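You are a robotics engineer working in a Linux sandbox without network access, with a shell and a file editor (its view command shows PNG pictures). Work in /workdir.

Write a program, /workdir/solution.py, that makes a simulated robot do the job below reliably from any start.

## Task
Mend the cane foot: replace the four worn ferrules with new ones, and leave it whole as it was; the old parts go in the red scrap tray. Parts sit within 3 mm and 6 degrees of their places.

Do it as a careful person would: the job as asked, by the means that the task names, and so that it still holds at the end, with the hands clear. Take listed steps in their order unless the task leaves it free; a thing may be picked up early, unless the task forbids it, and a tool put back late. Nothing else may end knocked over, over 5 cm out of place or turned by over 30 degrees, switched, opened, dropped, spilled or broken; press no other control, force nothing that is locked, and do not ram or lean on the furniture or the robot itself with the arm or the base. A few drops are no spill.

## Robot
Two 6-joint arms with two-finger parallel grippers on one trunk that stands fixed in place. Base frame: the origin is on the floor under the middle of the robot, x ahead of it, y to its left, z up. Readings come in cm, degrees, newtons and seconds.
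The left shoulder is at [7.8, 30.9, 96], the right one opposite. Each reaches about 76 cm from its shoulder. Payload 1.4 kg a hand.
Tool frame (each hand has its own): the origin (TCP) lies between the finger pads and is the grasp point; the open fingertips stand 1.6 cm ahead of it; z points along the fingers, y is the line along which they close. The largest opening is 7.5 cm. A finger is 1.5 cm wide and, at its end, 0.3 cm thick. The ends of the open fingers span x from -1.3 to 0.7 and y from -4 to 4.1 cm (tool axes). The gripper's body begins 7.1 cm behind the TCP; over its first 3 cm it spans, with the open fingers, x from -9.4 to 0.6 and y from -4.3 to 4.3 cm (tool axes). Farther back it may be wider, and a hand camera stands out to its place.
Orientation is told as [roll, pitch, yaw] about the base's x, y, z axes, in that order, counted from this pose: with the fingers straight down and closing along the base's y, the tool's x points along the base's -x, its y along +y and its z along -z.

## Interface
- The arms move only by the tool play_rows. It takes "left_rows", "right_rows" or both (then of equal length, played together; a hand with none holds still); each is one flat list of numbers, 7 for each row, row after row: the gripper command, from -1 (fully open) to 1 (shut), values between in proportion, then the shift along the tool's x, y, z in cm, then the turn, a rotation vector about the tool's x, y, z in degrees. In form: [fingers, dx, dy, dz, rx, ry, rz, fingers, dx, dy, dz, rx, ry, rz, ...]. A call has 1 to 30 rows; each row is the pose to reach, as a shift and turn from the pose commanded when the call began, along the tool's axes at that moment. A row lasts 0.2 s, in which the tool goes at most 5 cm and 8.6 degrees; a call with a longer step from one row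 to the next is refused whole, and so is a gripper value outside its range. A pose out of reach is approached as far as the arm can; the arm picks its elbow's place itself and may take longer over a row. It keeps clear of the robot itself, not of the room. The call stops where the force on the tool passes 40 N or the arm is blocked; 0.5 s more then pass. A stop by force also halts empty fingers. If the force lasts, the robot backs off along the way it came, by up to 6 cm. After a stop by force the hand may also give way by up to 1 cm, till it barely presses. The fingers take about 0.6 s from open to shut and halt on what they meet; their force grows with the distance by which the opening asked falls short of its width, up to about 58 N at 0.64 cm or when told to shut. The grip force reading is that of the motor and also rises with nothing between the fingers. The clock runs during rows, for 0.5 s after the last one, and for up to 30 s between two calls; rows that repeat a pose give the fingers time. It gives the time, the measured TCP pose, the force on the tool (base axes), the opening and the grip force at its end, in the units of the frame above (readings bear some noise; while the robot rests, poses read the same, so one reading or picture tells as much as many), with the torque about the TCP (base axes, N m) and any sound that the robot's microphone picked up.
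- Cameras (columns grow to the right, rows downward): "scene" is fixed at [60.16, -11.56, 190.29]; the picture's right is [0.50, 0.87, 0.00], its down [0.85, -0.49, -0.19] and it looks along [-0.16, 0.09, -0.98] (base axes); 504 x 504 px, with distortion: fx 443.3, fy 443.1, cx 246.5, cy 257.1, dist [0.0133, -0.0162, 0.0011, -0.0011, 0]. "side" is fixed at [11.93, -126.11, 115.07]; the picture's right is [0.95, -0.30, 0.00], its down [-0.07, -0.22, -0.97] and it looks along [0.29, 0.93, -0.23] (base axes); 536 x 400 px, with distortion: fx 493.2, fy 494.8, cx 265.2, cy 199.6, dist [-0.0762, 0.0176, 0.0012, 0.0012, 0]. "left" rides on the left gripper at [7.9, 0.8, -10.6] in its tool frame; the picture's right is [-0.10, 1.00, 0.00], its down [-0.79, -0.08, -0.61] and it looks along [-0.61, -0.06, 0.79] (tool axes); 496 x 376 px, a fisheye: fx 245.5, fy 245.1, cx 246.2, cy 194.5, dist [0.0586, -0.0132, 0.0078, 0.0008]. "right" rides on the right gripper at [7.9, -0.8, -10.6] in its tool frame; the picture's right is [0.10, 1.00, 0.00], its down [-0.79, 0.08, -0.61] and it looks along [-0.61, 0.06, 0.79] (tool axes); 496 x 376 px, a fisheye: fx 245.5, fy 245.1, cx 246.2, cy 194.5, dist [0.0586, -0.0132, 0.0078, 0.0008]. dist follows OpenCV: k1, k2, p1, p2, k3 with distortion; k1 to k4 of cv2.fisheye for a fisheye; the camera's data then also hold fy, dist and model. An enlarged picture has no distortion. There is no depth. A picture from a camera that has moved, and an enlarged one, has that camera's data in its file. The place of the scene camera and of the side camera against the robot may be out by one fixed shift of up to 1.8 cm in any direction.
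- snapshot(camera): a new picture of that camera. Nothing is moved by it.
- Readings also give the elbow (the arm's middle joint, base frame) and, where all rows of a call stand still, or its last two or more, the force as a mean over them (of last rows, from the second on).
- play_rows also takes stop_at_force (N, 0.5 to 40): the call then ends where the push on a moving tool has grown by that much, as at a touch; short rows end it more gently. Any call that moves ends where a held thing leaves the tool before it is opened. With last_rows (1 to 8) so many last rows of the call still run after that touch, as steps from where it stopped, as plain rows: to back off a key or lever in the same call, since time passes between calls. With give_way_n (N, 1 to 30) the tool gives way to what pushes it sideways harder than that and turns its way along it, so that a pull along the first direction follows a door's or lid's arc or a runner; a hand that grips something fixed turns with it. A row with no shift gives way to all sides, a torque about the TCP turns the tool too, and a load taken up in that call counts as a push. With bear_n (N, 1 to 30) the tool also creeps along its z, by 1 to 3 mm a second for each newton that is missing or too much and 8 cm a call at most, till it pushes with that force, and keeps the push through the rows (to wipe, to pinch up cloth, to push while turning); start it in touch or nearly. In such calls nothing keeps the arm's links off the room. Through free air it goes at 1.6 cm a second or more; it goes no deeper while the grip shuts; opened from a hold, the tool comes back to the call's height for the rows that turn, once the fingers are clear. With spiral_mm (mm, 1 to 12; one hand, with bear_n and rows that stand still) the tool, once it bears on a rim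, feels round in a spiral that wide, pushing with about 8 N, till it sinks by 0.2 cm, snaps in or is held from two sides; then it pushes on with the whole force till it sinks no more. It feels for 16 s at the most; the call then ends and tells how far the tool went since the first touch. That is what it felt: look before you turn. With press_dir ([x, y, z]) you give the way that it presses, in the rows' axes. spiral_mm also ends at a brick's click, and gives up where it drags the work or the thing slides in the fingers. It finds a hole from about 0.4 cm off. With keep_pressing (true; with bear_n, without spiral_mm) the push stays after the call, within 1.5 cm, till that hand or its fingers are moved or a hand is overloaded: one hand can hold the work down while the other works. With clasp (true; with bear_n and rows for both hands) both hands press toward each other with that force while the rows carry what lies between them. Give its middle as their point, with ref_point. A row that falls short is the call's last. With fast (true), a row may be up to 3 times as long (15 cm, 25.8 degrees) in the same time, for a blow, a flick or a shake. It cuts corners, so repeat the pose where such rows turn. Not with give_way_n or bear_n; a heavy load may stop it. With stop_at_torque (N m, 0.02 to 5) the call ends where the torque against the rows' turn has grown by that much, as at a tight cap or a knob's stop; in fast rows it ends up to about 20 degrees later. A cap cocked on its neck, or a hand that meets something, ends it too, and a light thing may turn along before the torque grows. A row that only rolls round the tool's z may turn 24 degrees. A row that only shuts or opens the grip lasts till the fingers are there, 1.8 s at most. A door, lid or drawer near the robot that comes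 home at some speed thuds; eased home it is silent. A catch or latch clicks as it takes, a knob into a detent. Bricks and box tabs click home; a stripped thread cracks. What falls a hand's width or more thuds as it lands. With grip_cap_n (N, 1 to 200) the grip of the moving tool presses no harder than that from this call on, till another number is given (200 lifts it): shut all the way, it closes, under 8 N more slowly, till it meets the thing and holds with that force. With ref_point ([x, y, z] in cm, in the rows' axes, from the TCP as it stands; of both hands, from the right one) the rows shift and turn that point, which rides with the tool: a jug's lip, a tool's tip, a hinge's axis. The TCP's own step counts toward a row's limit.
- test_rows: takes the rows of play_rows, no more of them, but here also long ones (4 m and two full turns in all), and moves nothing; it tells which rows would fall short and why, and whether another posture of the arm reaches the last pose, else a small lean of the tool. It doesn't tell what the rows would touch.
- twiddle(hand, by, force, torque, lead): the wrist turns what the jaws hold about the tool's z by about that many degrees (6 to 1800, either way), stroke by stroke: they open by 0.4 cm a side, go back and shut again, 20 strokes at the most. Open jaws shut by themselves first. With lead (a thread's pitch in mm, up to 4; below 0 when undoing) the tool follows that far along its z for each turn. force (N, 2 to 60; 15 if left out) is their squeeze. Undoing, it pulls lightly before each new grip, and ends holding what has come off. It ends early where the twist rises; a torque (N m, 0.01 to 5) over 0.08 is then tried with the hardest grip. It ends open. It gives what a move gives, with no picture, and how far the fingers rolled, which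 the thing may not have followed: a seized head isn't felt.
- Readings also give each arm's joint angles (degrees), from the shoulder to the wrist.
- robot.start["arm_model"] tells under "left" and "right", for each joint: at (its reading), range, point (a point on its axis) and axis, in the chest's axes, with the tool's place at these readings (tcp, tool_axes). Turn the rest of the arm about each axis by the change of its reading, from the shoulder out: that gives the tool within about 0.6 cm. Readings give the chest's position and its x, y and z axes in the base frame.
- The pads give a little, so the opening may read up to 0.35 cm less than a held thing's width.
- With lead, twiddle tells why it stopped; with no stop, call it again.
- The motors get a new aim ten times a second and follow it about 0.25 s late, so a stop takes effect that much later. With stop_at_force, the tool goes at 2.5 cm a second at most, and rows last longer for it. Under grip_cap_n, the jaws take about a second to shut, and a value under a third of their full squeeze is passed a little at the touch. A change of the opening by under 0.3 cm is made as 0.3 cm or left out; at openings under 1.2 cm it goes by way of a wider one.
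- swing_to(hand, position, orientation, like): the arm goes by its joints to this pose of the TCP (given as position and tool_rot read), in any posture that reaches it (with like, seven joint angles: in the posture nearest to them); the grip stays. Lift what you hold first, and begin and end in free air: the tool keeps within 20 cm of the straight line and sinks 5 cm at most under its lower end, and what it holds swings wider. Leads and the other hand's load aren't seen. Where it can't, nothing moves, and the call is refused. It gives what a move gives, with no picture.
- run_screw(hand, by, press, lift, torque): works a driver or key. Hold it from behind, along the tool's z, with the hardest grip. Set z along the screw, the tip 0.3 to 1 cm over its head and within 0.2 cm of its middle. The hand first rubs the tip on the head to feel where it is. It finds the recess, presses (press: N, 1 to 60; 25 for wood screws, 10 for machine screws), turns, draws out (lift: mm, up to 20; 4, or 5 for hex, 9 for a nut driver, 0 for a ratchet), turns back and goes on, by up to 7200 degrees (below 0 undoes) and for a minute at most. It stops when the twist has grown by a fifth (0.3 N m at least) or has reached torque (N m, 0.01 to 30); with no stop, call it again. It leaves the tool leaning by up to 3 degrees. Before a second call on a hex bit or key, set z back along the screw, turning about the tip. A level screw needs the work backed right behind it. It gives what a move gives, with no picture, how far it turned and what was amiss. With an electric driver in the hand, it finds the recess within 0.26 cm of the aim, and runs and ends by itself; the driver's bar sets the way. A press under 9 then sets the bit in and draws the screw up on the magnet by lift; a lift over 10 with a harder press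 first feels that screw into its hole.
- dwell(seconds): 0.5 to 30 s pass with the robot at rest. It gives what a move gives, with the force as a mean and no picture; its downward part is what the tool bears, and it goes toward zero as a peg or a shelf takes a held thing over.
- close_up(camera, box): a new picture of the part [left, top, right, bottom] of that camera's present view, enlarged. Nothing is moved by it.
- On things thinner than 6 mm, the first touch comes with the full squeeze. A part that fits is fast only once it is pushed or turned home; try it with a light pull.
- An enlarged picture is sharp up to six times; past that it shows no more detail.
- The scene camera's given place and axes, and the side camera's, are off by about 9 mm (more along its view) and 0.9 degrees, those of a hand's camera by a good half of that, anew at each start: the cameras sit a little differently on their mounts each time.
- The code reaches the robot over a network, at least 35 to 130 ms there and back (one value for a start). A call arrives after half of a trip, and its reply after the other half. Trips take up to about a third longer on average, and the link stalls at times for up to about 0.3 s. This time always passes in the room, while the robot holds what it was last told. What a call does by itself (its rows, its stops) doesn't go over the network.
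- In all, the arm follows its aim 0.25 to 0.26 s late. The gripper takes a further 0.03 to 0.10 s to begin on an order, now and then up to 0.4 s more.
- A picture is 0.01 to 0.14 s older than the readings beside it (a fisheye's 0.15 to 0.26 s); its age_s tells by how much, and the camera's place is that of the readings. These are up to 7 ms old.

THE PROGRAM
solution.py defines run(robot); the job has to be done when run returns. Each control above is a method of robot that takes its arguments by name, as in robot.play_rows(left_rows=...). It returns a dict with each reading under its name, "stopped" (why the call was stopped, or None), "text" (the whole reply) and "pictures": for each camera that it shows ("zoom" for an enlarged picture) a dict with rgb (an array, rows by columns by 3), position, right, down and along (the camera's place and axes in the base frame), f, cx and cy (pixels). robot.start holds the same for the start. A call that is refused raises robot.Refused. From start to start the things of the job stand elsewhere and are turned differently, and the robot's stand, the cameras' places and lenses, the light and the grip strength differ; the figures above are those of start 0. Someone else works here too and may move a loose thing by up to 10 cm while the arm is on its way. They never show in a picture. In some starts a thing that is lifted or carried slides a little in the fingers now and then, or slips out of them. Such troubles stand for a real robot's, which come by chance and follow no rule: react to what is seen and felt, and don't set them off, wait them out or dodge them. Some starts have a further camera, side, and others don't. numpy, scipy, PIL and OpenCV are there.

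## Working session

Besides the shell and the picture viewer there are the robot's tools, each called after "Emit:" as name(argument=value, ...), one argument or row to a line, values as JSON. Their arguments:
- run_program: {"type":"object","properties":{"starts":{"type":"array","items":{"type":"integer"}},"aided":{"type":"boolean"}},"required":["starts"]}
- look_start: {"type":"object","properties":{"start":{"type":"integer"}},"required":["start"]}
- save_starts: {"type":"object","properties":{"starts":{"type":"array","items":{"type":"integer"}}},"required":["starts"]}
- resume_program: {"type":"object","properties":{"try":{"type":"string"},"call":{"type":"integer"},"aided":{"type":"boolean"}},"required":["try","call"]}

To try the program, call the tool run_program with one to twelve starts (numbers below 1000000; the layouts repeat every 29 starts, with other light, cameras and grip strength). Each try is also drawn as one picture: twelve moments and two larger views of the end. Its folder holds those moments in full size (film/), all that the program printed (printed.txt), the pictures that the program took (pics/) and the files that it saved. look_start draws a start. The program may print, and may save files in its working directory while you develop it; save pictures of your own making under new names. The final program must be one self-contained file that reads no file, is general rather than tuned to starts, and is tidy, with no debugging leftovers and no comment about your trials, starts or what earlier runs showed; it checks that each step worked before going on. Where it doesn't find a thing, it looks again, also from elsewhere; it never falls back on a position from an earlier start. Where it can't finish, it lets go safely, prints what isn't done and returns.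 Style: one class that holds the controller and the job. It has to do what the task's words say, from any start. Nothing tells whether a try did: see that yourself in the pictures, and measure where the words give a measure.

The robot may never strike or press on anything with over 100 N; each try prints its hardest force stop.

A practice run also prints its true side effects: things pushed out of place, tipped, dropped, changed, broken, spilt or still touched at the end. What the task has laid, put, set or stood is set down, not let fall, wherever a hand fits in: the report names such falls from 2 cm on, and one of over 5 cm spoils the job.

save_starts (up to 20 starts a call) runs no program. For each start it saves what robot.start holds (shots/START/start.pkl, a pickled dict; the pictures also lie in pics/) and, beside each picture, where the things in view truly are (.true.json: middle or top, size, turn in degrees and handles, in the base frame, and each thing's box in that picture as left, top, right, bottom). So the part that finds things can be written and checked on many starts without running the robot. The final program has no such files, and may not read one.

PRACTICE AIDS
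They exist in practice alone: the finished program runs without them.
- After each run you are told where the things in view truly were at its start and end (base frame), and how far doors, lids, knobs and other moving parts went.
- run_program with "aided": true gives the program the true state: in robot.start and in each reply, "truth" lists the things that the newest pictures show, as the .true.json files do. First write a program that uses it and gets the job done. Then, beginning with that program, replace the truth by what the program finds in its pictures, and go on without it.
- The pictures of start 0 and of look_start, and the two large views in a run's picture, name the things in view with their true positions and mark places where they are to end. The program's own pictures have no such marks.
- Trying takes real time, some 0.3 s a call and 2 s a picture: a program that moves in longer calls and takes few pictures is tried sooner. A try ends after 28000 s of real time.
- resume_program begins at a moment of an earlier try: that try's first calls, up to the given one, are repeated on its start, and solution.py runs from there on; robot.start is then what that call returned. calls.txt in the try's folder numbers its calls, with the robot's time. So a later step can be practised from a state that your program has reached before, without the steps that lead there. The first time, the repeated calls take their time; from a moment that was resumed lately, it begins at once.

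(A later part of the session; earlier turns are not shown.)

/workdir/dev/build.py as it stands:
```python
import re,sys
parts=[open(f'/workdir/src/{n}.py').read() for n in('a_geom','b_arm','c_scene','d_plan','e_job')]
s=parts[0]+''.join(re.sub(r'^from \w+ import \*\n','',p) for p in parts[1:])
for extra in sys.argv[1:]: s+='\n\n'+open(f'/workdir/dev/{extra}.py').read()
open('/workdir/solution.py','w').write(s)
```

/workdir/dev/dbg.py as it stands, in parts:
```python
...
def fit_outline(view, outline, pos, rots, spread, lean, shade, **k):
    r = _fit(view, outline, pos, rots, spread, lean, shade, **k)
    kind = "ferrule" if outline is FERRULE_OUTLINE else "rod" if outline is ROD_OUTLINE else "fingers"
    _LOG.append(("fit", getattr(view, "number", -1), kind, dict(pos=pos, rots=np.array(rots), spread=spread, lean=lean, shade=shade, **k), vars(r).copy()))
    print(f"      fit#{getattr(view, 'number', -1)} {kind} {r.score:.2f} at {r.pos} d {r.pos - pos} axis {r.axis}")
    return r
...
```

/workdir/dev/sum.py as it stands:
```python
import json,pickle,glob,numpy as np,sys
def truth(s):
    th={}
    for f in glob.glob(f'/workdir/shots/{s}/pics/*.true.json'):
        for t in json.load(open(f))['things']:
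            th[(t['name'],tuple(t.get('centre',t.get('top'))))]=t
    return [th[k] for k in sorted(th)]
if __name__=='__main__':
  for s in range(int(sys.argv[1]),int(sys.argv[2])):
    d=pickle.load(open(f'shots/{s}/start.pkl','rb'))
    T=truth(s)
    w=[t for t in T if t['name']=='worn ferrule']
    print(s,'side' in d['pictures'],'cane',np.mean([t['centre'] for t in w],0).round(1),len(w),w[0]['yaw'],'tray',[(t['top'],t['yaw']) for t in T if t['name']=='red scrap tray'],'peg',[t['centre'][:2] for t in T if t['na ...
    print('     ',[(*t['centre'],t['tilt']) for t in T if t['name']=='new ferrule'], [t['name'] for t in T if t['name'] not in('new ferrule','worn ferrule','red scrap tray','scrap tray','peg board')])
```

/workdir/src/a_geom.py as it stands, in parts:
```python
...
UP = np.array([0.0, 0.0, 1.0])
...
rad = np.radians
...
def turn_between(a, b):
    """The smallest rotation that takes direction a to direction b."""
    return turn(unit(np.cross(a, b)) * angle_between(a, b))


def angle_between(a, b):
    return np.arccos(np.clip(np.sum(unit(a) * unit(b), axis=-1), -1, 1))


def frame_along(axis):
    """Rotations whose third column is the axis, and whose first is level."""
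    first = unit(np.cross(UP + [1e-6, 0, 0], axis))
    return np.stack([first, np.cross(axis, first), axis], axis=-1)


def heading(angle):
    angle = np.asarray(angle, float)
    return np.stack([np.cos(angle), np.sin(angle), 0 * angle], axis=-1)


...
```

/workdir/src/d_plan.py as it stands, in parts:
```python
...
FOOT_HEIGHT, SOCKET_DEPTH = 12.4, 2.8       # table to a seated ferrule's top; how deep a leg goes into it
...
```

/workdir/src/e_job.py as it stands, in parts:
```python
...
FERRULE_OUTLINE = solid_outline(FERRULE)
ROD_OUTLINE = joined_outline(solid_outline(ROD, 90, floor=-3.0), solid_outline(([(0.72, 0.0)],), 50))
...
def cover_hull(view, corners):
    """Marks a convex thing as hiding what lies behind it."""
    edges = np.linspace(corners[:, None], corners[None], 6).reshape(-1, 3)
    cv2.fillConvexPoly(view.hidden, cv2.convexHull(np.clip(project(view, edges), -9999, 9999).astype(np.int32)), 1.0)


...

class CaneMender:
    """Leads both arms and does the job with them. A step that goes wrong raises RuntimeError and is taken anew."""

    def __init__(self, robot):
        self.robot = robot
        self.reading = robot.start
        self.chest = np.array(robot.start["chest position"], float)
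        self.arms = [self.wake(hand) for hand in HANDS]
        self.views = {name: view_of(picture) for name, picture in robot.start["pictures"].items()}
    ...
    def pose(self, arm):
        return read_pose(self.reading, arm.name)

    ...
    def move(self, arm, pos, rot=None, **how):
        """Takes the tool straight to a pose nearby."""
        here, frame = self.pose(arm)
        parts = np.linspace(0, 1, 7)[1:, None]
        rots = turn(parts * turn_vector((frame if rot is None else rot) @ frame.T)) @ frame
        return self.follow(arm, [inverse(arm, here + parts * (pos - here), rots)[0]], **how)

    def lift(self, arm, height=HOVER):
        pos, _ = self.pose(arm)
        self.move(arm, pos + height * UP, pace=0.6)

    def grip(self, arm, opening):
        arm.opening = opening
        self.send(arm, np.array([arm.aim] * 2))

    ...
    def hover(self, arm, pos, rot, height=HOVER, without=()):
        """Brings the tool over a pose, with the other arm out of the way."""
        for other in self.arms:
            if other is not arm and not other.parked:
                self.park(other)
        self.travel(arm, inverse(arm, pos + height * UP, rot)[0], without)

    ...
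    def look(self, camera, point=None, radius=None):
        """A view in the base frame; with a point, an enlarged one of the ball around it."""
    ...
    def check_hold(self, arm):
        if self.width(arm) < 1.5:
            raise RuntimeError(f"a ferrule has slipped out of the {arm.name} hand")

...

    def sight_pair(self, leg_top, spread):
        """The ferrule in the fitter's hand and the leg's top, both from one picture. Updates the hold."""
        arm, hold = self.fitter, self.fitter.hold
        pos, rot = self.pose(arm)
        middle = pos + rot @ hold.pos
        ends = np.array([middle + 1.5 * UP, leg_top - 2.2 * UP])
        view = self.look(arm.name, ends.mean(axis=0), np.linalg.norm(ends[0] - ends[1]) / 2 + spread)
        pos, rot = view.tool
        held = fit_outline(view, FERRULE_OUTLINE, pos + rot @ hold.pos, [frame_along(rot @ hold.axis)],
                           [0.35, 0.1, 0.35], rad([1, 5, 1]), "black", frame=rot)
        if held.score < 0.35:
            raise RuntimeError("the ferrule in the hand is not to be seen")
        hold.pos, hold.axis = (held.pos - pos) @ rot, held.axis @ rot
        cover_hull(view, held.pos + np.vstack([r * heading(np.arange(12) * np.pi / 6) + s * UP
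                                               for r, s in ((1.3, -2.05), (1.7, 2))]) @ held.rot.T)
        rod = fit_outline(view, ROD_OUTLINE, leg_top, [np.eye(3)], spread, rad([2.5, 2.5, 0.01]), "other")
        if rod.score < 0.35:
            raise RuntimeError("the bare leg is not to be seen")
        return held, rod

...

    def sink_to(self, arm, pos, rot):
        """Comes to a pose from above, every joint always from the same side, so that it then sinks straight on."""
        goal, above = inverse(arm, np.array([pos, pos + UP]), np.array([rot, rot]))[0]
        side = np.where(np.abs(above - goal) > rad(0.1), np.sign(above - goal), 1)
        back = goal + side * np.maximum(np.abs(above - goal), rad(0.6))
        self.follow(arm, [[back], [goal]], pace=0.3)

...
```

```bash
cd /workdir; cat src/c_scene.py dev/dbg.py
```

```text
from b_arm import *


# ---------------------------------------------------------------- finding things on the table

LEG_PLACES = np.array([[-6.0, -8.5, 0], [-6, 8.5, 0], [6, 8.5, 0], [6, -8.5, 0]])
TRAY_HALF, TRAY_HEIGHT = np.array([10.0, 7.5]), 3.5
BOARD_HALF, BOARD_HEIGHT = 6.25, 1.2
PEG_PLACES = np.array([[-3.0, -3, 0], [-3, 3, 0], [3, 3, 0], [3, -3, 0]])
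CELL = 1 / 3                                # of the plan, a picture of the work area from straight above
PLAN_CORNER = np.array([-15.0, -100.0])
PLAN_XY = PLAN_CORNER + CELL * np.dstack(np.mgrid[:330, :600])


def plan_of(view, height, image=None):
    points = np.dstack([PLAN_XY, np.full(PLAN_XY.shape[:2], height)])
    return sample(view.rgb if image is None else image, project(view, points))


def plan_value(plan, points):
    return sample(plan.astype(np.float32), (np.asarray(points)[..., :2] - PLAN_CORNER)[..., ::-1] / CELL)


def ring_mean(plan, inner, outer):
    radius = np.hypot(*np.mgrid[-12:13, -12:13]) * CELL
    ring = ((radius >= inner) & (radius <= outer)).astype(np.float32)
    return cv2.filter2D(plan.astype(np.float32), -1, ring / ring.sum())


def peaks(plan, count, apart):
    """The highest points of a plan, no two closer than apart, as x, y and value."""
    plan, found = plan.copy(), []
    for _ in range(count):
        row, column = np.unravel_index(np.argmax(plan), plan.shape)
        found.append([*PLAN_XY[row, column], plan[row, column]])
        cv2.circle(plan, (int(column), int(row)), int(apart / CELL), -9.0, -1)
    return np.array(found)


def redness(rgb):
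    """Above 0.25 on the tray, near zero on grey, below zero on wood."""
    logs = np.log(rgb.astype(np.float32) + 10)
    return logs[..., 0] - 2 * logs[..., 1] + logs[..., 2]


def depth_inside(mask):
    """How far each place of a plan lies inside a region; below zero outside it."""
    mask = mask.astype(np.uint8)
    inside, outside = (np.minimum(cv2.distanceTransform(m, cv2.DIST_L2, 5), 999) for m in (mask, 1 - mask))
    return CELL * (inside - outside)


def largest_region(mask):
    count, labels, stats, _ = cv2.connectedComponentsWithStats(mask.astype(np.uint8))
    return labels == 1 + np.argmax(stats[1:, cv2.CC_STAT_AREA]) if count > 1 else labels > 0


def filled_hull(mask):
    filled = np.zeros(mask.shape, np.uint8)
    if mask.any():
        cv2.fillConvexPoly(filled, cv2.convexHull(cv2.findNonZero(mask.astype(np.uint8))), 1)
    return filled > 0


def table_regions(view, table):
    """How deep each place lies inside the table's top, and inside the leaflet that stands on it."""
    plan = plan_of(view, table)
    light, warmth = np.moveaxis(tones(plan), 2, 0)
    wood = (warmth > 0.55) & (redness(plan) < -0.05)
    lit = np.percentile(light[wood], 80)
    wood = ring_mean(wood & (light > lit - 0.5), 0, 2) > 0.95
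    top = depth_inside(filled_hull(wood & largest_region(depth_inside(wood) > -10))) > -1.5
    pale = (warmth < 0.5) & (light > lit - 0.3) & (plan_of(view, table, view.hidden) < 0.5)
    printed = ring_mean(pale, 0, 3) * ring_mean(pale & (light > ring_mean(light, 0, 1) + 0.08), 0, 4)
    paper = filled_hull(largest_region(ring_mean(pale & top & (ring_mean(printed > 0.04, 0, 4) > 0.1), 0, 1) > 0.7))
    return depth_inside(top), depth_inside(paper)


def rubber_spots(plan):
    """How much each place looks like a ferrule: a dull or dark patch among warm or bright tones."""
    light, warmth = np.moveaxis(tones(plan), 2, 0)
    darker, duller = (ring_mean(tone, 2.3, 3.3) - ring_mean(tone, 0, 1.2) for tone in (light, np.minimum(warmth, 0.9)))
    contrast = duller + 0.25 * np.minimum(darker, 1) + 2 * np.minimum(darker + 0.1, 0)
    ground = ring_mean((warmth > 0.55) | (light > np.percentile(light, 90)), 2.3, 4)
    return contrast * np.minimum(ground / 0.7, 1) * (ring_mean(plan.any(axis=2), 0, 2) > 0.99)


def looks_worn(view, ferrule):
    """Worn ferrules are grey, hardly darker than the table; new ones are black."""
    ways = heading(rad(np.arange(0, 360, 15)))
    light = tones(view.rgb)[..., 0]
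    own, around = (sample(light, project(view, ferrule.pos + reach * ways)) for reach in (0.8, 2.8))
    return bool(np.median(own) - np.percentile(around, 60) > -0.5)


def shifted(plan, offset):
    """The plan's values at an offset from each place."""
    return cv2.warpAffine(plan, np.c_[np.eye(2), -offset[1::-1] / CELL], plan.shape[::-1])


def guess_cane(view, height):
    """The tops of four worn ferrules on the corners of the foot's rectangle, and how clear the faintest is.

    A worn top is a colourless bull's-eye: a bright dot, a dark ring and a pale rim."""
    plan = plan_of(view, height)
    light, warmth = np.moveaxis(tones(plan), 2, 0)
    ways = heading(rad(np.arange(0, 360, 45)))
    ring = np.array([shifted(light, 0.8 * way) for way in ways])
    rim = np.array([shifted(light, 1.25 * way) for way in ways])
    eyes = np.minimum(light - ring.max(axis=0), 0.15) + np.minimum(np.sort(rim - ring, axis=0)[2], 0.05)
    eyes -= np.maximum(ring_mean(warmth, 0, 1.3) - 0.5, 0) + np.maximum(ring.std(axis=0) - 0.06, 0)
    tops = peaks(eyes, 30, 2.5)[:, :2] @ [1, 1j]
    first, second = (ends[:, None] for ends in grid(tops, tops))
    shape = LEG_PLACES @ [1, 1j, 0]
    stretch = (first - second) / 2 / shape[0]
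    corners = (first + second) / 2 + stretch * shape
    corners = np.dstack([corners.real, corners.imag, np.full(corners.shape, height)])
    clearness = plan_value(cv2.dilate(eyes, np.ones((3, 3))), corners)
    score = np.where(np.abs(np.abs(stretch[:, 0]) - 1) < 0.18, clearness.min(axis=1) + clearness.mean(axis=1), -9)
    best = int(np.argmax(score))
    return view.pos + (corners[best] - view.pos) / np.abs(stretch[best]), float(clearness[best].min())


def fit_tray(view, table, middle, spread, yaws):
    """The tray's middle and yaw that best explain the red in a picture, and the share of its floor seen red."""
    red, warmth = redness(cv2.blur(view.rgb, (3, 3))), tones(view.rgb)[..., 1]
    evidence = np.clip((red - 0.18) / 0.15, -1, 1) * np.where(red > 0.18, 1, np.clip((warmth - 0.4) / 0.2, 0, 1))
    side = np.linspace(-1, 1, 9)
    rim = np.concatenate([np.c_[side, 0 * side + k] for k in (-1, 1)] + [np.c_[0 * side + k, side] for k in (-1, 1)])
    floor = np.c_[tuple(grid(side[1::2], side[1::2]))] * TRAY_HALF
    bands = [(rim * (TRAY_HALF + grow), weight) for grow, weight in ((-0.4, 1), (-1.2, 1), (0.4, -0.6), (1.4, -0.6))]
    places = np.concatenate([floor] + [band for band, _ in bands]) @ [1, 1j]
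    weights = np.concatenate([np.ones(len(floor))] + [np.full(len(band), weight) for band, weight in bands])
    rng = np.random.default_rng(0)
    tried = np.c_[middle[:2] + spread * rng.normal(size=(3000, 2)), rng.choice(yaws, 3000)]
    for width in (1.0, 0.5, 0.25, 0.1, 0.0):
        flat = (tried[:, :2] @ [1, 1j])[:, None] + np.exp(1j * tried[:, 2:]) * places
        seen = sample(evidence, project(view, np.dstack([flat.real, flat.imag, 0 * flat.real + table + TRAY_HEIGHT])))
        order = np.argsort(0.3 * np.linalg.norm(tried[:, :2] - middle[:2], axis=1) - seen @ weights)
        share = float(np.mean(seen[order[0], :len(floor)] > 0.5))
        tried = np.repeat(tried[order[:20]], 20, axis=0) + width * rng.normal(size=(400, 3)) * [1, 1, 0.1]
    return Record(pos=np.r_[tried[0, :2], table], yaw=tried[0, 2], share=share)


def find_board(view, table):
    """The peg board is wood on wood: it is told by its straight rim and its four pegs."""
    plan = plan_of(view, table + BOARD_HEIGHT)
    light, warmth = np.moveaxis(tones(plan), 2, 0)
    wood = cv2.erode(((warmth > 0.6) & (redness(plan) < 0.1)).astype(np.float32), np.ones((3, 3)))
    smooth = cv2.GaussianBlur(light, (0, 0), 0.7)
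    slope = np.dstack([cv2.Sobel(smooth, -1, 0, 1), cv2.Sobel(smooth, -1, 1, 0)]) / 8
    knobs = np.minimum(ring_mean(np.minimum(np.linalg.norm(slope, axis=2), 0.08) * wood, 0.3, 1.0), 0.04)
    offsets = CELL * np.dstack(np.mgrid[-32:33, -32:33]) @ [1, 1j]
    best = Record(score=-1.0)
    for yaw in rad(np.arange(0, 90, 4)):
        local, score = offsets * np.exp(-1j * yaw), 0
        for across, along, normal in ((local.real, local.imag, yaw), (local.imag, local.real, yaw + np.pi / 2)):
            edge = np.abs(slope @ heading(normal)[:2]) - np.abs(slope @ heading(normal + np.pi / 2)[:2])
            rim = (np.abs(np.abs(across) - BOARD_HALF - 0.1) < 0.35) & (np.abs(along) < BOARD_HALF)
            score = score + cv2.filter2D((np.clip(edge, -0.04, 0.04) * wood).astype(np.float32), -1, rim / rim.sum())
        pegs = np.min([shifted(knobs, turn(yaw * UP) @ peg) for peg in PEG_PLACES], axis=0)
        x, y, value = peaks(score + pegs, 1, 1)[0]
        if value > best.score:
            best = Record(pos=np.array([x, y, table]), yaw=yaw, score=value)
    return best
# ---- development logging (not part of the final program)
import time as _time, pickle as _pickle, traceback as _tb
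np.set_printoptions(suppress=True, linewidth=200, precision=2)
_LOG = []
_fit = fit_outline
_JOB = []
def _t():
    return _JOB[0].reading.get("t", 0) if _JOB else 0
def fit_outline(view, outline, pos, rots, spread, lean, shade, **k):
    r = _fit(view, outline, pos, rots, spread, lean, shade, **k)
    kind = "ferrule" if outline is FERRULE_OUTLINE else "rod" if outline is ROD_OUTLINE else "fingers"
    _LOG.append(("fit", getattr(view, "number", -1), kind, dict(pos=pos, rots=np.array(rots), spread=spread, lean=lean, shade=shade, **k), vars(r).copy()))
    print(f"      fit#{getattr(view, 'number', -1)} {kind} {r.score:.2f} at {r.pos} d {r.pos - pos} axis {r.axis}")
    return r
class Logged(CaneMender):
    def __init__(self, robot):
        self.calls = 0
        super().__init__(robot)
        _JOB[:] = [self]
    def look(self, camera, point=None, radius=None):
        v = super().look(camera, point, radius)
        self.calls += 1
        v.number = self.calls
        d = {k: x for k, x in vars(v).items() if k not in ("slopes", "rgb", "hidden")}
        d["jpg"] = cv2.imencode(".png", v.rgb)[1]; d["hidden"] = cv2.imencode(".png", v.hidden.astype(np.uint8))[1]
        _LOG.append(("view", self.calls, d, {a.name: a.joints for a in self.arms}, self.reading.get("truth")))
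        return v
    def send(self, arm, aims):
        ok = super().send(arm, aims)
        self.calls += -(-len(aims) // 30)
        r = self.reading
        _LOG.append(("play", self.calls, arm.name, aims, arm.joints, {k: x for k, x in r.items() if k not in ("pictures", "text")}))
        heard = [l for l in r.get("text", "").split("\n") if "sound" in l or "heard" in l or "click" in l or "thud" in l]
        if not ok or heard: print("      STOP" if not ok else "      HEARD", self.calls, r["stopped"], heard)
        return ok
    def follow(self, arm, stretches, pace=1.0, touch=False):
        ok = super().follow(arm, stretches, pace, touch)
        p, R = forward(arm, np.array(stretches[-1][-1])); q, S = self.pose(arm)
        print(f"    {self.calls} t{_t():.0f} {arm.name[0]} at {q} t {np.degrees(np.arcsin(-S[2, 0])):.0f} az {np.degrees(np.arctan2(-S[0, 1], S[1, 1])):.0f} miss {q - p} F {self.reading[arm.name + '_force']} w {self.width(arm)}" + (" touch" if touch else ""))
        return ok
def _wrap(name):
    def method(self, *a, **k):
        t0 = _time.process_time()
        print(f"{name} #{self.calls} t{_t():.0f}", *[x.pos for x in a if hasattr(x, "pos")])
        r = getattr(CaneMender, name)(self, *a, **k)
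        if name == "survey": print("   loose", [(f.pos.round(1).tolist(), "worn" if f.worn else "new") for f in self.loose], "tray", self.tray and self.tray.pos, "board", self.board.pos)
        if name == "register": print("   shift", self.scene_shift, "cane", self.cane.pos, "tray", self.tray)
        if name == "plan_pick": print("   ->", r[0].name, "hold", r[1].pos, r[1].axis, f"cpu {_time.process_time() - t0:.1f}")
        return r
    setattr(Logged, name, method)
for _n in "find_cane register survey pull_off scrap fetch plan_pick lay_down put_on press_home recover".split(): _wrap(_n)
def run(robot):
    t0 = _time.time()
    try:
        Logged(robot).run()
    except Exception:
        print(_tb.format_exc())
    finally:
        if not getattr(robot, "mock", 0): _pickle.dump(_LOG, open("log.pkl", "wb"))
        print(f"END calls {_JOB[0].calls} t {_t():.0f} cpu {_time.process_time():.0f} wall {_time.time() - t0:.0f}")
```

```bash
cd /workdir; cat dev/mock.py dev/vis.py dev/mont.py; tail -60 /tmp/mock_0.txt | cut -c1-220
```

```text
import sys,pickle,time,importlib.util,os,io,contextlib
os.environ['OMP_NUM_THREADS']=os.environ['OPENBLAS_NUM_THREADS']='1'
sys.path.insert(0,'/workdir/src');sys.path.insert(0,'/workdir/dev')
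from e_job import *
from sum import truth
cv2.setNumThreads(1)
ANG=np.linspace(0,2*np.pi,32,endpoint=False)
def ringpts(rings): return np.concatenate([r*heading(ANG)+s*UP for r,s in rings])
def boxpts(c,h,R=np.eye(3)): return np.asarray(c)+np.c_[tuple(grid(*[[-x,x] for x in h]))]@R.T
class Mock:
    mock=1
    class Refused(Exception): pass
    def __init__(s,n,seed=0,trouble=0):
        s.rng=g=np.random.default_rng(n*100+seed);s.trouble=trouble
        d=pickle.load(open(f'/workdir/shots/{n%29}/start.pkl','rb'));T=truth(n%29);s.d=d;s.t=0;s.notes=[]
        W=[t for t in T if t['name']=='worn ferrule'];s.legs=np.array([t['centre'] for t in W],float);s.cane=s.legs.mean(0)*[1,1,0]+74*UP;s.cyaw=rad(W[0]['yaw']+90)
        s.f=[Record(pos=p.copy(),axis=UP.copy(),worn=True,leg=k,fast=True,by=None) for k,p in enumerate(s.legs)]
        for t in T:
            if t['name']=='new ferrule': s.f.append(Record(pos=np.array(t['centre'],float),axis=ferrule_axis(g.uniform(0,6.3),rad(t['tilt'])),worn=False,leg=None,fast=False,by=None))
        t=[t for t in T if t['name']=='red scrap tray'][0];s.tray=np.r_[t['top'][:2],74.];s.tyaw=rad(t['yaw']+90)
        B=[t for t in T if t['name']=='peg board'];s.board=np.r_[B[0]['centre'][:2] if B else (60.5,33),74.];s.byaw=rad(B[0]['yaw']) if B else 0.
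        s.arm={}
        for h in HANDS:
            a=arm_geometry(d,h);a.q=inverse(a,*read_pose(d,h))[0];a.cmd=read_pose(d,h);a.w=7.49;a.held=None;a.F=np.zeros(3)
            a.fr=FRICTION*g.uniform(.7,1.4,6);a.sag=rad(.25)*g.normal(size=6);a.off=rad([.3,.5,.5,1,1,1.5])*g.normal(size=6)
            v=view_of(d['pictures'][h]);p,R=a.cmd;a.mount=((v.pos-p)@R,R.T@v.rot);a.tm=(a.mount[0]+.3*g.normal(size=3),turn(rad(.4)*g.normal(size=3))@a.mount[1]);s.arm[h]=a
        v=view_of(d['pictures']['scene']);s.sc=(v.pos+g.normal(size=3)*1.1,turn(rad(.5)*g.normal(size=3))@v.rot)
        s.start={**d,'pictures':{c:s.pic(c) for c in('scene','left','right')}};s.mingap=(9,)
    def true(s,a,q=None): return forward(a,(a.q if q is None else q)+a.off)
    def pic(s,c,box=None):
        P=dict(s.d['pictures'][c]);v=view_of(P)
        if c=='scene': v.pos,v.rot=s.sc
        else:
            a=s.arm[c];p,R=forward(a,a.q);G=R@a.mount[1];P.update(position=p+R@a.mount[0],right=G[:,0],down=G[:,1],along=G[:,2])
            p,R=s.true(a);v.pos,v.rot=p+R@a.tm[0],R@a.tm[1]
        H,W=v.rgb.shape[:2]
        if box is not None:
            z=Record(**vars(v));z.pos=np.zeros(3);z.rot=np.eye(3);xy=on_level(z,np.array([box[:2],box[2:]],float),1.)[:,:2]
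            f=W/np.abs(xy[1]-xy[0]).max();cc=W/2-f*xy.mean(0);v.f=np.array([f,f]);v.c=cc;v.model=None;H=W
            P.update(f=f,cx=cc[0],cy=cc[1]);[P.pop(k,0) for k in('fy','dist','model')]
        S=2;im=np.zeros((H*S,W*S,3),np.uint8);im[:]=(85,52,28)
        def hull(pts,col):
            pts=np.asarray(pts,float);l=(pts-v.pos)@v.rot;pts=pts[l[:,2]>.25*np.linalg.norm(l,axis=1)]
            if len(pts)>2: cv2.fillConvexPoly(im,cv2.convexHull((((project(v,pts)+.5)*S-.5)*8).clip(-2e5,2e5).astype(np.int32)),col,cv2.LINE_8,3)
        R=turn(s.cyaw*UP);o=s.cane+R@[-10.5,23,0] if abs(s.cyaw)<.1 else s.cane+R@[-10.5,23,0]
        if abs(s.cyaw)<.1: o[1]=-18 if s.cane[1]<-40 else -1
        for x in np.arange(2.5,60,5):
            for y in np.arange(-57.5,60,5): hull(boxpts(o+R@[x,y,0],[2.55,2.55,0],R),(215,155,92))
        c0=o+R@[41,10,0];hull(boxpts(c0,[8,20,0],R),(230,215,195))
        for x in(-5,-2,1,4):
            for y in range(-17,18,3): hull(c0+R@[x,y,0]+ringpts([(.5,0)]),(50,45,40))
        Rb=turn(s.byaw*UP);hull(boxpts(s.board,[6.5,6.5,0],Rb),(140,95,50));hull(boxpts(s.board+1.2*UP,[6.25,6.25,0],Rb),(190,130,72))
        Rt=turn(s.tyaw*UP);hull(boxpts(s.tray+1.75*UP,[10,7.5,1.75],Rt),(205,72,52))
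        items=[(s.board+Rb@p+2*UP,s.board+Rb@p+ringpts([(.65,1.2),(.65,2.6)]),(140,95,50)) for p in PEG_PLACES]
        hull(boxpts(s.cane+1.9*UP,[3.7,5.2,1.9],R),(70,62,58))
        for L in s.legs:
            e=np.r_[L[:2],79.6];F=frame_along(unit(e-s.cane-4.6*UP));hull(np.vstack([q+ringpts([(.8,0)])@F.T for q in(e,s.cane+4.6*UP)]),(110,62,28))
        for k,L in enumerate(s.legs):
            far=L+unit(L-v.pos)*.5
            items+=[(far,L+ringpts([(.8,-4.8),(.8,.8)]),(95,52,24)),(L+unit(L-v.pos)*.49,L+ringpts([(.72,.8)]),(165,115,70))]
        for f in s.f:
            F=frame_along(f.axis);col=(150,135,120) if f.worn else (45,42,42)
            items+=[(f.pos,f.pos+ringpts(r)@F.T,col) for r in FERRULE]
            if f.worn and (v.pos-f.pos)@f.axis>2: items+=[(f.pos,f.pos+ringpts([(r,2)])@F.T,c_) for r,c_ in((1.45,(185,168,150)),(.95,(135,120,105)),(.42,(235,220,200)))]
        for h,a in s.arm.items():
            p,R=s.true(a);fg=np.vstack([FINGER_EDGE,[[.7,0,-3.8]]])+[0,a.w/2,0]
            if h==c: items+=[(p+(.6*R[:,2] if a.held else -3*R[:,2])-R[:,0],p+(fg*[1,k,1])@R.T,(30,26,24)) for k in(1,-1)]+[(v.pos,p+boxpts([-4.4,0,-7],[5,5.5,3])@R.T,(30,26,24))]
            elif c=='scene':
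                cs,rs=arm_balls(a,a.q+a.off,a.w);items+=[(x,x+ringpts([(r*.8,0)]),(70,68,66)) for x,r in zip(cs,rs)]
        for _,pts,col in sorted(items,key=lambda i:-np.linalg.norm(i[0]-v.pos)): hull(pts,col)
        im=cv2.GaussianBlur(cv2.resize(im,(W,H),interpolation=cv2.INTER_AREA),(0,0),.6)
        P['rgb']=np.clip(im+s.rng.normal(size=im.shape)*2,0,255).astype(np.uint8)
        if os.environ.get('PICS'): s.npic=getattr(s,'npic',0)+1;cv2.imwrite(f'/tmp/mock_{s.npic:03d}.png',P['rgb'][...,::-1])
        return P
    def snapshot(s,camera): return {'pictures':{camera:s.pic(camera)}}
    def close_up(s,camera,box): return {'pictures':{'zoom':s.pic(camera,box)}}
    def drop(s,f,scatter=0):
        f.by=None
        if f.leg is not None:
            f.pos=np.r_[s.legs[f.leg][:2],84.4 if f.fast else min(f.pos[2],84.9)];f.axis=UP.copy();return
        z=f.pos[2]-resting_height(f.axis)-74
        if z>2 or z<-.8: s.notes.append(f'fall {z:.1f}')
        f.pos=f.pos+np.r_[s.rng.normal(size=2)*scatter,0]
        if abs(f.axis[2])<.8 or scatter: f.axis=ferrule_axis(np.arctan2(f.axis[1],f.axis[0])+s.rng.normal()*(.05+scatter),rad(82))
        else: f.axis=UP*np.sign(f.axis[2])
        if scatter:
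            f.pos[0]=max(f.pos[0],41) if abs(s.cyaw)<.1 else f.pos[0]
            while np.linalg.norm((f.pos-s.cane)[:2])<14: f.pos[:2]+=unit((f.pos-s.cane)[:2]+[2,0])
        f.pos[2]=74+resting_height(f.axis)
    def play_rows(s,**k):
        (h,rows),=k.items();h=h[:-5];a=s.arm[h];rows=np.array(rows).reshape(-1,7);p0,R0=a.cmd;stopped=None;assert len(rows)<=30
        st=np.diff(np.vstack([np.zeros(7),rows]),axis=0);Rr=turn(rad(np.vstack([np.zeros(3),rows[:,4:]])))
        if np.linalg.norm(st[:,1:4],axis=1).max()>5 or np.degrees(np.linalg.norm(turn_vector(Rr[1:]@Rr[:-1].transpose(0,2,1)),axis=1)).max()>8.6: raise s.Refused('row too long')
        for r in rows:
            s.t+=.2;a.cmd=(p0+R0@r[1:4],R0@turn(rad(r[4:])));qc,m=inverse(a,*a.cmd)
            if m<-rad(2.5): s.notes.append(f'limit {np.degrees(m):.0f}')
            free=getattr(a,'free',a.q);want=qc-a.sag;new=np.clip(free,want-a.fr,want+a.fr);new=new+(np.abs(new-free)>1e-4)*rad(.1)*s.rng.normal(size=6);a.free=new;a.q=new;a.F=np.zeros(3)
            p,R=s.true(a);f=a.held
            if f:
                pos,ax=p+R@f.rel[0],R@f.rel[1];fix=np.zeros(3)
                if f.leg is None:
                    for i,L in enumerate(s.legs):
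                        m_=pos-2*ax;e=np.linalg.norm((m_-L)[:2])
                        if e<1.8 and m_[2]<85.2:
                            if e<.2 and f.pos[2]-2>84.9-.6 and not f.worn: f.leg=i
                            elif not f.worn: fix[2]=85.2-m_[2];s.notes.append(f'rim {e:.2f}')
                if f.leg is not None:
                    L=s.legs[f.leg];dz=pos[2]-84.4
                    if f.fast and dz>2: f.fast=False
                    if dz<-1.5: f.fast=True
                    z=84.4 if f.fast else max(pos[2],84.9)
                    if z>87.2: f.leg=None
                    else: fix=np.r_[L[:2],z]-pos
                if fix.any(): a.q=inverse(a,p+fix,R)[0]-a.off;a.F=fix*10
                f.pos,f.axis=pos+fix,ax
                if s.trouble and f.leg is None and s.rng.random()<.006: s.notes.append('SLIP');s.drop(f,3);a.held=None;a.w=0.;stopped='the thing left the tool';break
            w=(1-r[0])*3.75
            if a.held:
                if w>a.w+.3: s.drop(a.held);a.held=None;a.w=w
            else:
                if w<a.w:
                    for f in s.f:
                        l=(f.pos-p)@R;ax=f.axis@R;end=abs(ax[1])>.7;wd=3.85 if end else 3.04
                        along=np.clip(-(l-PINCH)@ax,-1.6,1.6);c=l+(0 if end else along*ax)-PINCH
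                        if w<wd and abs(c[1])<1.5 and np.hypot(c[0],c[2])<1.3:
                            s.notes.append(f'g{c.round(1).tolist()}s{along:.1f}') if np.abs(c).max()>.7 else 0
                            ax=np.array([0,np.sign(ax[1]),0.]) if end else unit(ax*[1,0,1]);f.rel=(l*[1,0,1],ax);f.by=h;a.held=f;w=wd;break
                a.w=w
            if s.trouble and not getattr(s,'moved',0):
                for f in s.f:
                    if not f.worn and f.leg is None and not f.by and np.linalg.norm(f.pos-p)<14 and s.rng.random()<.2: s.moved=1;s.drop(f,4);s.notes.append('MOVED');break
            blocks=[block(s.cane+2*UP,[4,5.5,2],turn(s.cyaw*UP))]+[bar(L-4*UP,L+(1 if any(f.leg==i for f in s.f) else 0)*UP,1.5 if any(f.leg==i for f in s.f) else .8) for i,L in enumerate(s.legs)]
            cs,rs=arm_balls(a,a.q+a.off,a.w);rs=rs-.06*np.maximum(np.linalg.norm(cs-p,axis=1)-2,0).clip(0,15)
            far=np.linalg.norm(cs-p,axis=1)>4.5
            gp=min([((distance_to(b,cs)-rs)[far].min(),'cane') for b in blocks]+[((cs[:,2]-rs).min()-74,'table')])
            s.mingap=min(s.mingap,(round(float(gp[0]),2),gp[1],round(s.t)))
        s.t+=.6;out={'stopped':stopped,'t':s.t,'text':''}
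        for h,a in s.arm.items():
            p,R=forward(a,a.q);out.update({h+'_position':p.round(2).tolist(),h+'_tool_rot':Rotation.from_matrix(R@FINGERS_DOWN).as_euler('xyz',degrees=True).round(1).tolist(),h+'_gripper_width':round(a.w,2),h+'_force':a.F.round(1).tolist()})
        return out
if __name__=='__main__':
    trouble=int(os.environ.get('TROUBLE',0));seed=int(os.environ.get('SEED',0))
    for n in map(int,sys.argv[1:]):
        sp=importlib.util.spec_from_file_location('sol','/workdir/solution.py');m=importlib.util.module_from_spec(sp);sp.loader.exec_module(m)
        r=Mock(n,seed,trouble);t0=time.time();buf=io.StringIO()
        with contextlib.redirect_stdout(buf): m.run(r)
        txt=buf.getvalue();open(f'/tmp/mock_{n}.txt','w').write(txt)
        Rt=turn(r.tyaw*UP)
        print(n,'fitted',sum(f.fast and not f.worn for f in r.f),'scrap',sum(f.worn and (np.abs((f.pos-r.tray)@Rt)[:2]<TRAY_HALF-1.5).all() for f in r.f),'t %.0f'%r.t,'wall %.0f'%(time.time()-t0),'relays',txt.count('lay_down'),'gap',r.mingap,r.notes[:9],[l[20:] for l in txt.split('\n') if l.startswith('Trying')][:4],txt.strip().split('\n')[-2] if 'Traceback' not in txt else txt[-600:],flush=True)
import sys,pickle,time
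sys.path.insert(0,'/workdir/src')
from a_geom import *
np.set_printoptions(suppress=True,linewidth=200,precision=2)
def draw(view,items,scale=1,gamma=.7,crop=None):
    im=(255*(view.rgb/255.)**gamma).astype(np.uint8)
    im=cv2.resize(im,None,fx=scale,fy=scale,interpolation=cv2.INTER_CUBIC)
    for o,pos,rot,col in items:
        P,n=o(view,pos,rot)
        for u in (project(view,P)+.5)*scale-.5: cv2.circle(im,tuple(int(round(v*8)) for v in np.clip(u,-1e4,1e4)),8,col,-1,cv2.LINE_AA,3)
    if crop: im=im[int(crop[1]*scale):int(crop[3]*scale),int(crop[0]*scale):int(crop[2]*scale)]
    return im
def sheet(ims,cols,out='/workdir/dev/m1.png'):
    h=max(i.shape[0] for i in ims);w=max(i.shape[1] for i in ims);rows=-(-len(ims)//cols)
    M=np.zeros((rows*h,cols*w,3),np.uint8)
    for k,i in enumerate(ims): M[k//cols*h:k//cols*h+i.shape[0],k%cols*w:k%cols*w+i.shape[1]]=i
    cv2.imwrite(out,M[...,::-1])
def label(im,t,y=14):
    cv2.putText(im,t,(3,y),0,.45,(0,0,0),3);cv2.putText(im,t,(3,y),0,.45,(255,255,0),1);return im
import sys
from PIL import Image
def mont(files,out,cols,scale=1.0):
    ims=[Image.open(f).convert('RGB') for f in files]
    ims=[i.resize((int(i.width*scale),int(i.height*scale)),Image.LANCZOS) for i in ims]
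    w=max(i.width for i in ims);h=max(i.height for i in ims)
    rows=(len(ims)+cols-1)//cols
    M=Image.new('RGB',(w*cols,h*rows))
    for k,i in enumerate(ims): M.paste(i,(k%cols*w,k//cols*h))
    M.save(out)
if __name__=='__main__':
    mont(sys.argv[4:],sys.argv[1],int(sys.argv[2]),float(sys.argv[3]))
      fit#237 ferrule 1.00 at [51.02 45.53 75.08] d [ 0.02 -0.13  0.  ] axis [0.96 0.25 0.14]
      fit#237 ferrule 1.00 at [40.86 43.29 75.08] d [ 0.19 -0.05  0.01] axis [-0.64 -0.75  0.14]
      fit#238 ferrule 1.00 at [ 49.27 -46.86  75.53] d [-0.4  -0.53  0.46] axis [-0.  0.  1.]
      fit#238 ferrule 1.00 at [ 45.31 -42.74  75.44] d [ 1.31 -0.07  0.37] axis [-0. -0.  1.]
      fit#239 ferrule 1.00 at [40.86 43.31 75.04] d [-1.47 -1.69 -0.03] axis [-0.75 -0.46 -0.48]
      fit#240 ferrule 1.00 at [ 51.17 -42.82  75.55] d [-0.17 -0.49  0.47] axis [-0.  0.  1.]
      fit#240 ferrule 1.00 at [ 56.64 -42.83  75.54] d [-0.03 -0.83  0.47] axis [-0.  0.  1.]
   loose [([47.4, 19.9, 75.0], 'new'), ([51.0, 45.5, 75.0], 'new'), ([40.8, 43.3, 75.0], 'new'), ([49.3, -46.8, 75.6], 'worn'), ([45.3, -42.7, 75.6], 'worn'), ([51.2, -42.8, 75.6], 'worn'), ([56.6, -42.8, 75.6], 'worn')]
put_on #240 t264 [ 41.6  -31.27  83.97]
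    241 t267 r at [ 41.16 -30.96  90.53] t 65 az -22 miss [0.13 0.08 0.2 ] F [0.0, 0.0, 0.0] w 3.04
      fit#242 ferrule 0.96 at [ 41.7  -31.16  89.26] d [-0.02  0.01 -0.01] axis [-0.   -0.01  1.  ]
      fit#242 rod 0.91 at [ 41.43 -31.28  84.37] d [-0.15 -0.02 -0.4 ] axis [0.02 0.   1.  ]
    243 t269 r at [ 40.86 -31.14  87.97] t 64 az -22 miss [-0.12 -0.07 -0.17] F [0.0, 0.0, 0.0] w 3.04
      fit#244 ferrule 0.97 at [ 41.37 -31.36  86.71] d [ 0.01 -0.    0.01] axis [ 0.03 -0.    1.  ]
      fit#244 rod 0.76 at [ 41.5  -31.32  84.37] d [ 0.07 -0.04  0.  ] axis [ 0.05 -0.01  1.  ]
    245 t271 r at [ 41.16 -31.09  88.15] t 63 az -22 miss [0.02 0.05 0.  ] F [0.0, 0.0, 0.0] w 3.04
      fit#246 ferrule 0.97 at [ 41.67 -31.3   86.86] d [ 0.02 -0.   -0.  ] axis [ 0.05 -0.    1.  ]
      fit#246 rod 0.80 at [ 41.47 -31.3   84.4 ] d [-0.03  0.02  0.03] axis [0.02 0.   1.  ]
    247 t273 r at [ 41.01 -31.11  85.87] t 63 az -23 miss [-0.15 -0.02 -0.01] F [-1.4, 0.8, 0.0] w 3.04 touch
      fit#248 ferrule 0.97 at [ 41.49 -31.32  84.6 ] d [-0.02  0.01  0.01] axis [ 0.04 -0.    1.  ]
      fit#248 rod 0.11 at [ 41.46 -31.3   84.4 ] d [-0.01  0.    0.  ] axis [0.01 0.01 1.  ]
Trying again, since the bare leg is not to be seen
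recover #248 t273
    249 t274 r at [ 40.91 -31.26  89.71] t 63 az -23 miss [-0.1  -0.15 -0.16] F [0.0, 0.0, 0.0] w 3.04 touch
survey #249 t274
    250 t278 r at [ 21.35 -45.38 102.62] t 18 az -45 miss [ 0.05 -0.07  0.04] F [0.0, 0.0, 0.0] w 3.04
      fit#252 ferrule 1.00 at [51.02 45.54 75.06] d [ 0.02 -0.13 -0.01] axis [0.96 0.25 0.14]
      fit#253 ferrule 1.00 at [47.39 19.83 75.2 ] d [ 0.05 -0.17  0.13] axis [-0.12  0.98  0.13]
      fit#254 ferrule 1.00 at [40.85 43.29 75.07] d [ 0.18 -0.04 -0.01] axis [-0.64 -0.75  0.14]
      fit#254 ferrule 1.00 at [40.85 43.33 75.01] d [-1.48 -1.67 -0.06] axis [-0.74 -0.46 -0.48]
      fit#255 ferrule 1.00 at [ 49.27 -46.85  75.56] d [-0.4  -0.52  0.48] axis [-0.  0.  1.]
      fit#255 ferrule 1.00 at [ 45.31 -42.74  75.44] d [ 1.31 -0.07  0.36] axis [-0.  0.  1.]
      fit#256 ferrule 1.00 at [ 56.64 -42.84  75.51] d [-0.03 -0.84  0.44] axis [-0.01 -0.    1.  ]
      fit#256 ferrule 1.00 at [ 51.17 -42.81  75.57] d [-0.16 -0.48  0.5 ] axis [-0.  0.  1.]
   loose [([51.0, 45.5, 75.0], 'new'), ([47.4, 19.9, 75.0], 'new'), ([40.8, 43.3, 75.0], 'new'), ([49.3, -46.8, 75.6], 'worn'), ([45.3, -42.7, 75.6], 'worn'), ([56.6, -42.8, 75.6], 'worn'), ([51.2, -42.8, 75.6], 'worn')]
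put_on #256 t278 [ 41.6  -31.27  83.97]
    257 t281 r at [ 41.09 -31.02  90.38] t 65 az -23 miss [0.04 0.03 0.05] F [0.0, 0.0, 0.0] w 3.04
      fit#258 ferrule 0.96 at [ 41.62 -31.23  89.12] d [-0.01  0.   -0.01] axis [ 0. -0.  1.]
      fit#258 rod 0.92 at [ 41.45 -31.29  84.37] d [-0.14 -0.03 -0.4 ] axis [0.02 0.   1.  ]
    259 t283 r at [ 40.97 -31.17  88.09] t 64 az -23 miss [-0.04 -0.09 -0.05] F [0.0, 0.0, 0.0] w 3.04
      fit#260 ferrule 0.96 at [ 41.52 -31.41  86.82] d [ 0.05 -0.02  0.  ] axis [0.03 0.01 1.  ]
      fit#260 rod 0.78 at [ 41.52 -31.32  84.37] d [ 0.07 -0.03  0.  ] axis [ 0.06 -0.01  1.  ]
    261 t285 r at [ 41.23 -31.16  88.33] t 62 az -23 miss [ 0.08 -0.02  0.17] F [0.0, 0.0, 0.0] w 3.04
      fit#262 ferrule 0.97 at [ 41.7  -31.36  87.05] d [-0.05  0.02  0.01] axis [ 0.05 -0.01  1.  ]
      fit#262 rod 0.83 at [ 41.46 -31.3   84.41] d [-0.05  0.03  0.04] axis [0.02 0.   1.  ]
    263 t287 r at [ 41.02 -30.93  88.02] t 63 az -22 miss [-0.01  0.16 -0.15] F [0.0, 0.0, 0.0] w 3.04
      fit#264 ferrule 0.97 at [ 41.56 -31.15  86.75] d [ 0.06 -0.02 -0.  ] axis [ 0.03 -0.    1.  ]
      fit#264 rod 0.79 at [ 41.52 -31.34  84.37] d [ 0.06 -0.04 -0.04] axis [ 0.06 -0.02  1.  ]
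    265 t290 r at [ 41.14 -31.14  88.1 ] t 62 az -22 miss [-0.03  0.02 -0.06] F [0.0, 0.0, 0.0] w 3.04
      fit#266 ferrule 0.97 at [ 41.59 -31.33  86.81] d [-0.06  0.02  0.  ] axis [ 0.06 -0.01  1.  ]
      fit#266 rod 0.82 at [ 41.47 -31.3   84.41] d [-0.05  0.03  0.04] axis [0.02 0.   1.  ]
    267 t291 r at [ 41.04 -31.12  85.84] t 61 az -22 miss [-0.1   0.02 -0.05] F [-0.3, 0.8, 0.0] w 3.04 touch
      fit#268 ferrule 0.97 at [ 41.53 -31.33  84.55] d [ 0.05 -0.02 -0.  ] axis [ 0.06 -0.01  1.  ]
      fit#268 rod 0.00 at [ 41.47 -31.3   84.41] d [0. 0. 0.] axis [0. 0. 1.]
Trying again, since the bare leg is not to be seen
recover #268 t291
    269 t293 r at [ 40.93 -31.26  89.64] t 61 az -22 miss [-0.11 -0.14 -0.2 ] F [0.0, 0.0, 0.0] w 3.04 touch
    270 t296 r at [ 21.16 -45.32 102.58] t 18 az -45 miss [-0.14 -0.01  0.  ] F [0.0, 0.0, 0.0] w 3.04
['bare', 'bare', 'bare', 'bare']
END calls 270 t 296 cpu 86 wall 86
```

```bash
cd /workdir; python - <<'E'
s=open('src/e_job.py').read()
a=s.index('    def sight_pair(');b=s.index('    def sink_to(')
s=s[:a]+'''    def sight_held(self, leg_top, spread):
        """A view of the ferrule in the fitter's hand and of the leg's top, and that ferrule's pose. Updates the hold."""
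        arm, hold = self.fitter, self.fitter.hold
        self.check_hold(arm)
        pos, rot = self.pose(arm)
        ends = np.array([pos + rot @ hold.pos + 1.5 * UP, leg_top - 2.2 * UP])
        view = self.look(arm.name, ends.mean(axis=0), np.linalg.norm(ends[0] - ends[1]) / 2 + spread)
        pos, rot = view.tool
        held = fit_outline(view, FERRULE_OUTLINE, pos + rot @ hold.pos, [frame_along(rot @ hold.axis)],
                           [0.35, 0.1, 0.35], rad([1, 5, 1]), "black", frame=rot)
        if held.score < 0.35:
            raise RuntimeError("the ferrule in the hand is not to be seen")
        hold.pos, hold.axis = (held.pos - pos) @ rot, held.axis @ rot
        cover_hull(view, held.pos + np.vstack([r * heading(np.arange(12) * np.pi / 6) + s * UP
                                               for r, s in ((1.3, -2.05), (1.7, 2))]) @ held.rot.T)
        return view, held

    def put_on(self, leg, pos, rot):
        """Lines the ferrule's mouth up with the leg by sight, slides it on and lets go."""
        arm = self.fitter
        top, spread = leg.seat + (SOCKET_DEPTH - 2) * UP, 0.7
        self.hover(arm, pos + leg.seat - leg.pos, rot, SOCKET_DEPTH + 2.3, [leg])
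        for attempt in range(10):
            view, held = self.sight_held(top, spread)
            rod = fit_outline(view, ROD_OUTLINE, top, [np.eye(3)], spread, rad([2.5, 2.5, 0.01]), "other")
            if rod.score < 0.35:
                raise RuntimeError("the bare leg is not to be seen")
            top, spread = rod.pos, 0.25
            gap, aside = mouth_offset(held, rod)
            pos, rot = self.pose(arm)
            if 0 < gap < 1.0 and aside < 0.09 + 0.01 * attempt and angle_between(held.axis, rod.axis) < rad(4):
                self.move(arm, pos - (gap + 1.8) * UP, pace=0.2, touch=True)
                held = self.sight_held(top, spread)[1]
                gap, aside = mouth_offset(held, rod)
                if gap < -0.8 and aside < 0.6:
                    break
            if gap < 0.1:
                self.move(arm, self.pose(arm)[0] + (1.0 - gap) * UP, touch=True)
            rot = turn_between(rot @ arm.hold.axis, rod.axis) @ rot
            self.sink_to(arm, rod.pos + 2.5 * rod.axis - rot @ arm.hold.pos, rot)
        else:
            raise RuntimeError("a ferrule doesn't go onto its leg")
        self.grip(arm, 5.0)
        arm.hold, leg.state = None, "loose"
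        self.lift(arm, 4)

'''+s[b:]
s=s.replace('''class CaneMender:''','''def mouth_offset(ferrule, rod):
    """How far a ferrule's mouth is above a leg's top, and how far beside it."""
    offset = ferrule.pos - 2 * ferrule.axis - rod.pos
    gap = offset @ rod.axis
    return gap, np.linalg.norm(offset - gap * rod.axis)


class CaneMender:''')
open('src/e_job.py','w').write(s)
E
python dev/build.py dbg; timeout 500 python dev/mock.py 0
```

```text
0 fitted 0 scrap 4 t 115 wall 14 relays 1 gap (0.64, 'table', 90) [] [] ep
    self.press_home(leg_that_is("loose"))
    ~~~~~~~~~~~~~~~^^^^^^^^^^^^^^^^^^^^^^
  File "/workdir/solution.py", line 1425, in method
    r = getattr(CaneMender, name)(self, *a, **k)
  File "/workdir/solution.py", line 1288, in press_home
    seen = self.sight_on_leg(leg.seat + 0.5 * UP, [0.4, 0.4, 0.7], "black")
  File "/workdir/solution.py", line 998, in sight_on_leg
    view = self.look(self.fitter.name, pos, 2.8 + 2 * spread)
                                            ~~~~^~~~~~~~~~~~
TypeError: unsupported operand type(s) for +: 'float' and 'list'

END calls 79 t 115 cpu 14 wall 14
```

```bash
cd /workdir; sed -i 's/view = self.look(self.fitter.name, pos, 2.8 + 2 \* spread)/view = self.look(self.fitter.name, pos, 2.8 + 2 * np.max(spread))/' src/e_job.py; python dev/build.py dbg; (timeout 500 python dev/mock.py 0 1 & timeout 500 python dev/mock.py 4 9; wait)
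```

```text
4 fitted 4 scrap 4 t 275 wall 28 relays 1 gap (0.58, 'table', 144) [] [] ['done', 'done', 'done', 'done']
0 fitted 4 scrap 4 t 336 wall 29 relays 4 gap (-0.04, 'table', 211) ['fall -1.0', 'fall -0.9'] [] ['done', 'done', 'done', 'done']
9 fitted 4 scrap 4 t 369 wall 32 relays 4 gap (0.59, 'table', 161) [] ['the scrap tray has been moved'] ['done', 'done', 'done', 'done']
1 fitted 0 scrap 4 t 169 wall 67 relays 0 gap (1.1, 'cane', 41) [] ['a ferrule is no longer where it lay', 'a ferrule is no longer where it lay', 'a ferrule is no longer where it lay', 'a ferrule is no longer where it lay'] ['bare', 'bare', 'bare', 'bare']
```

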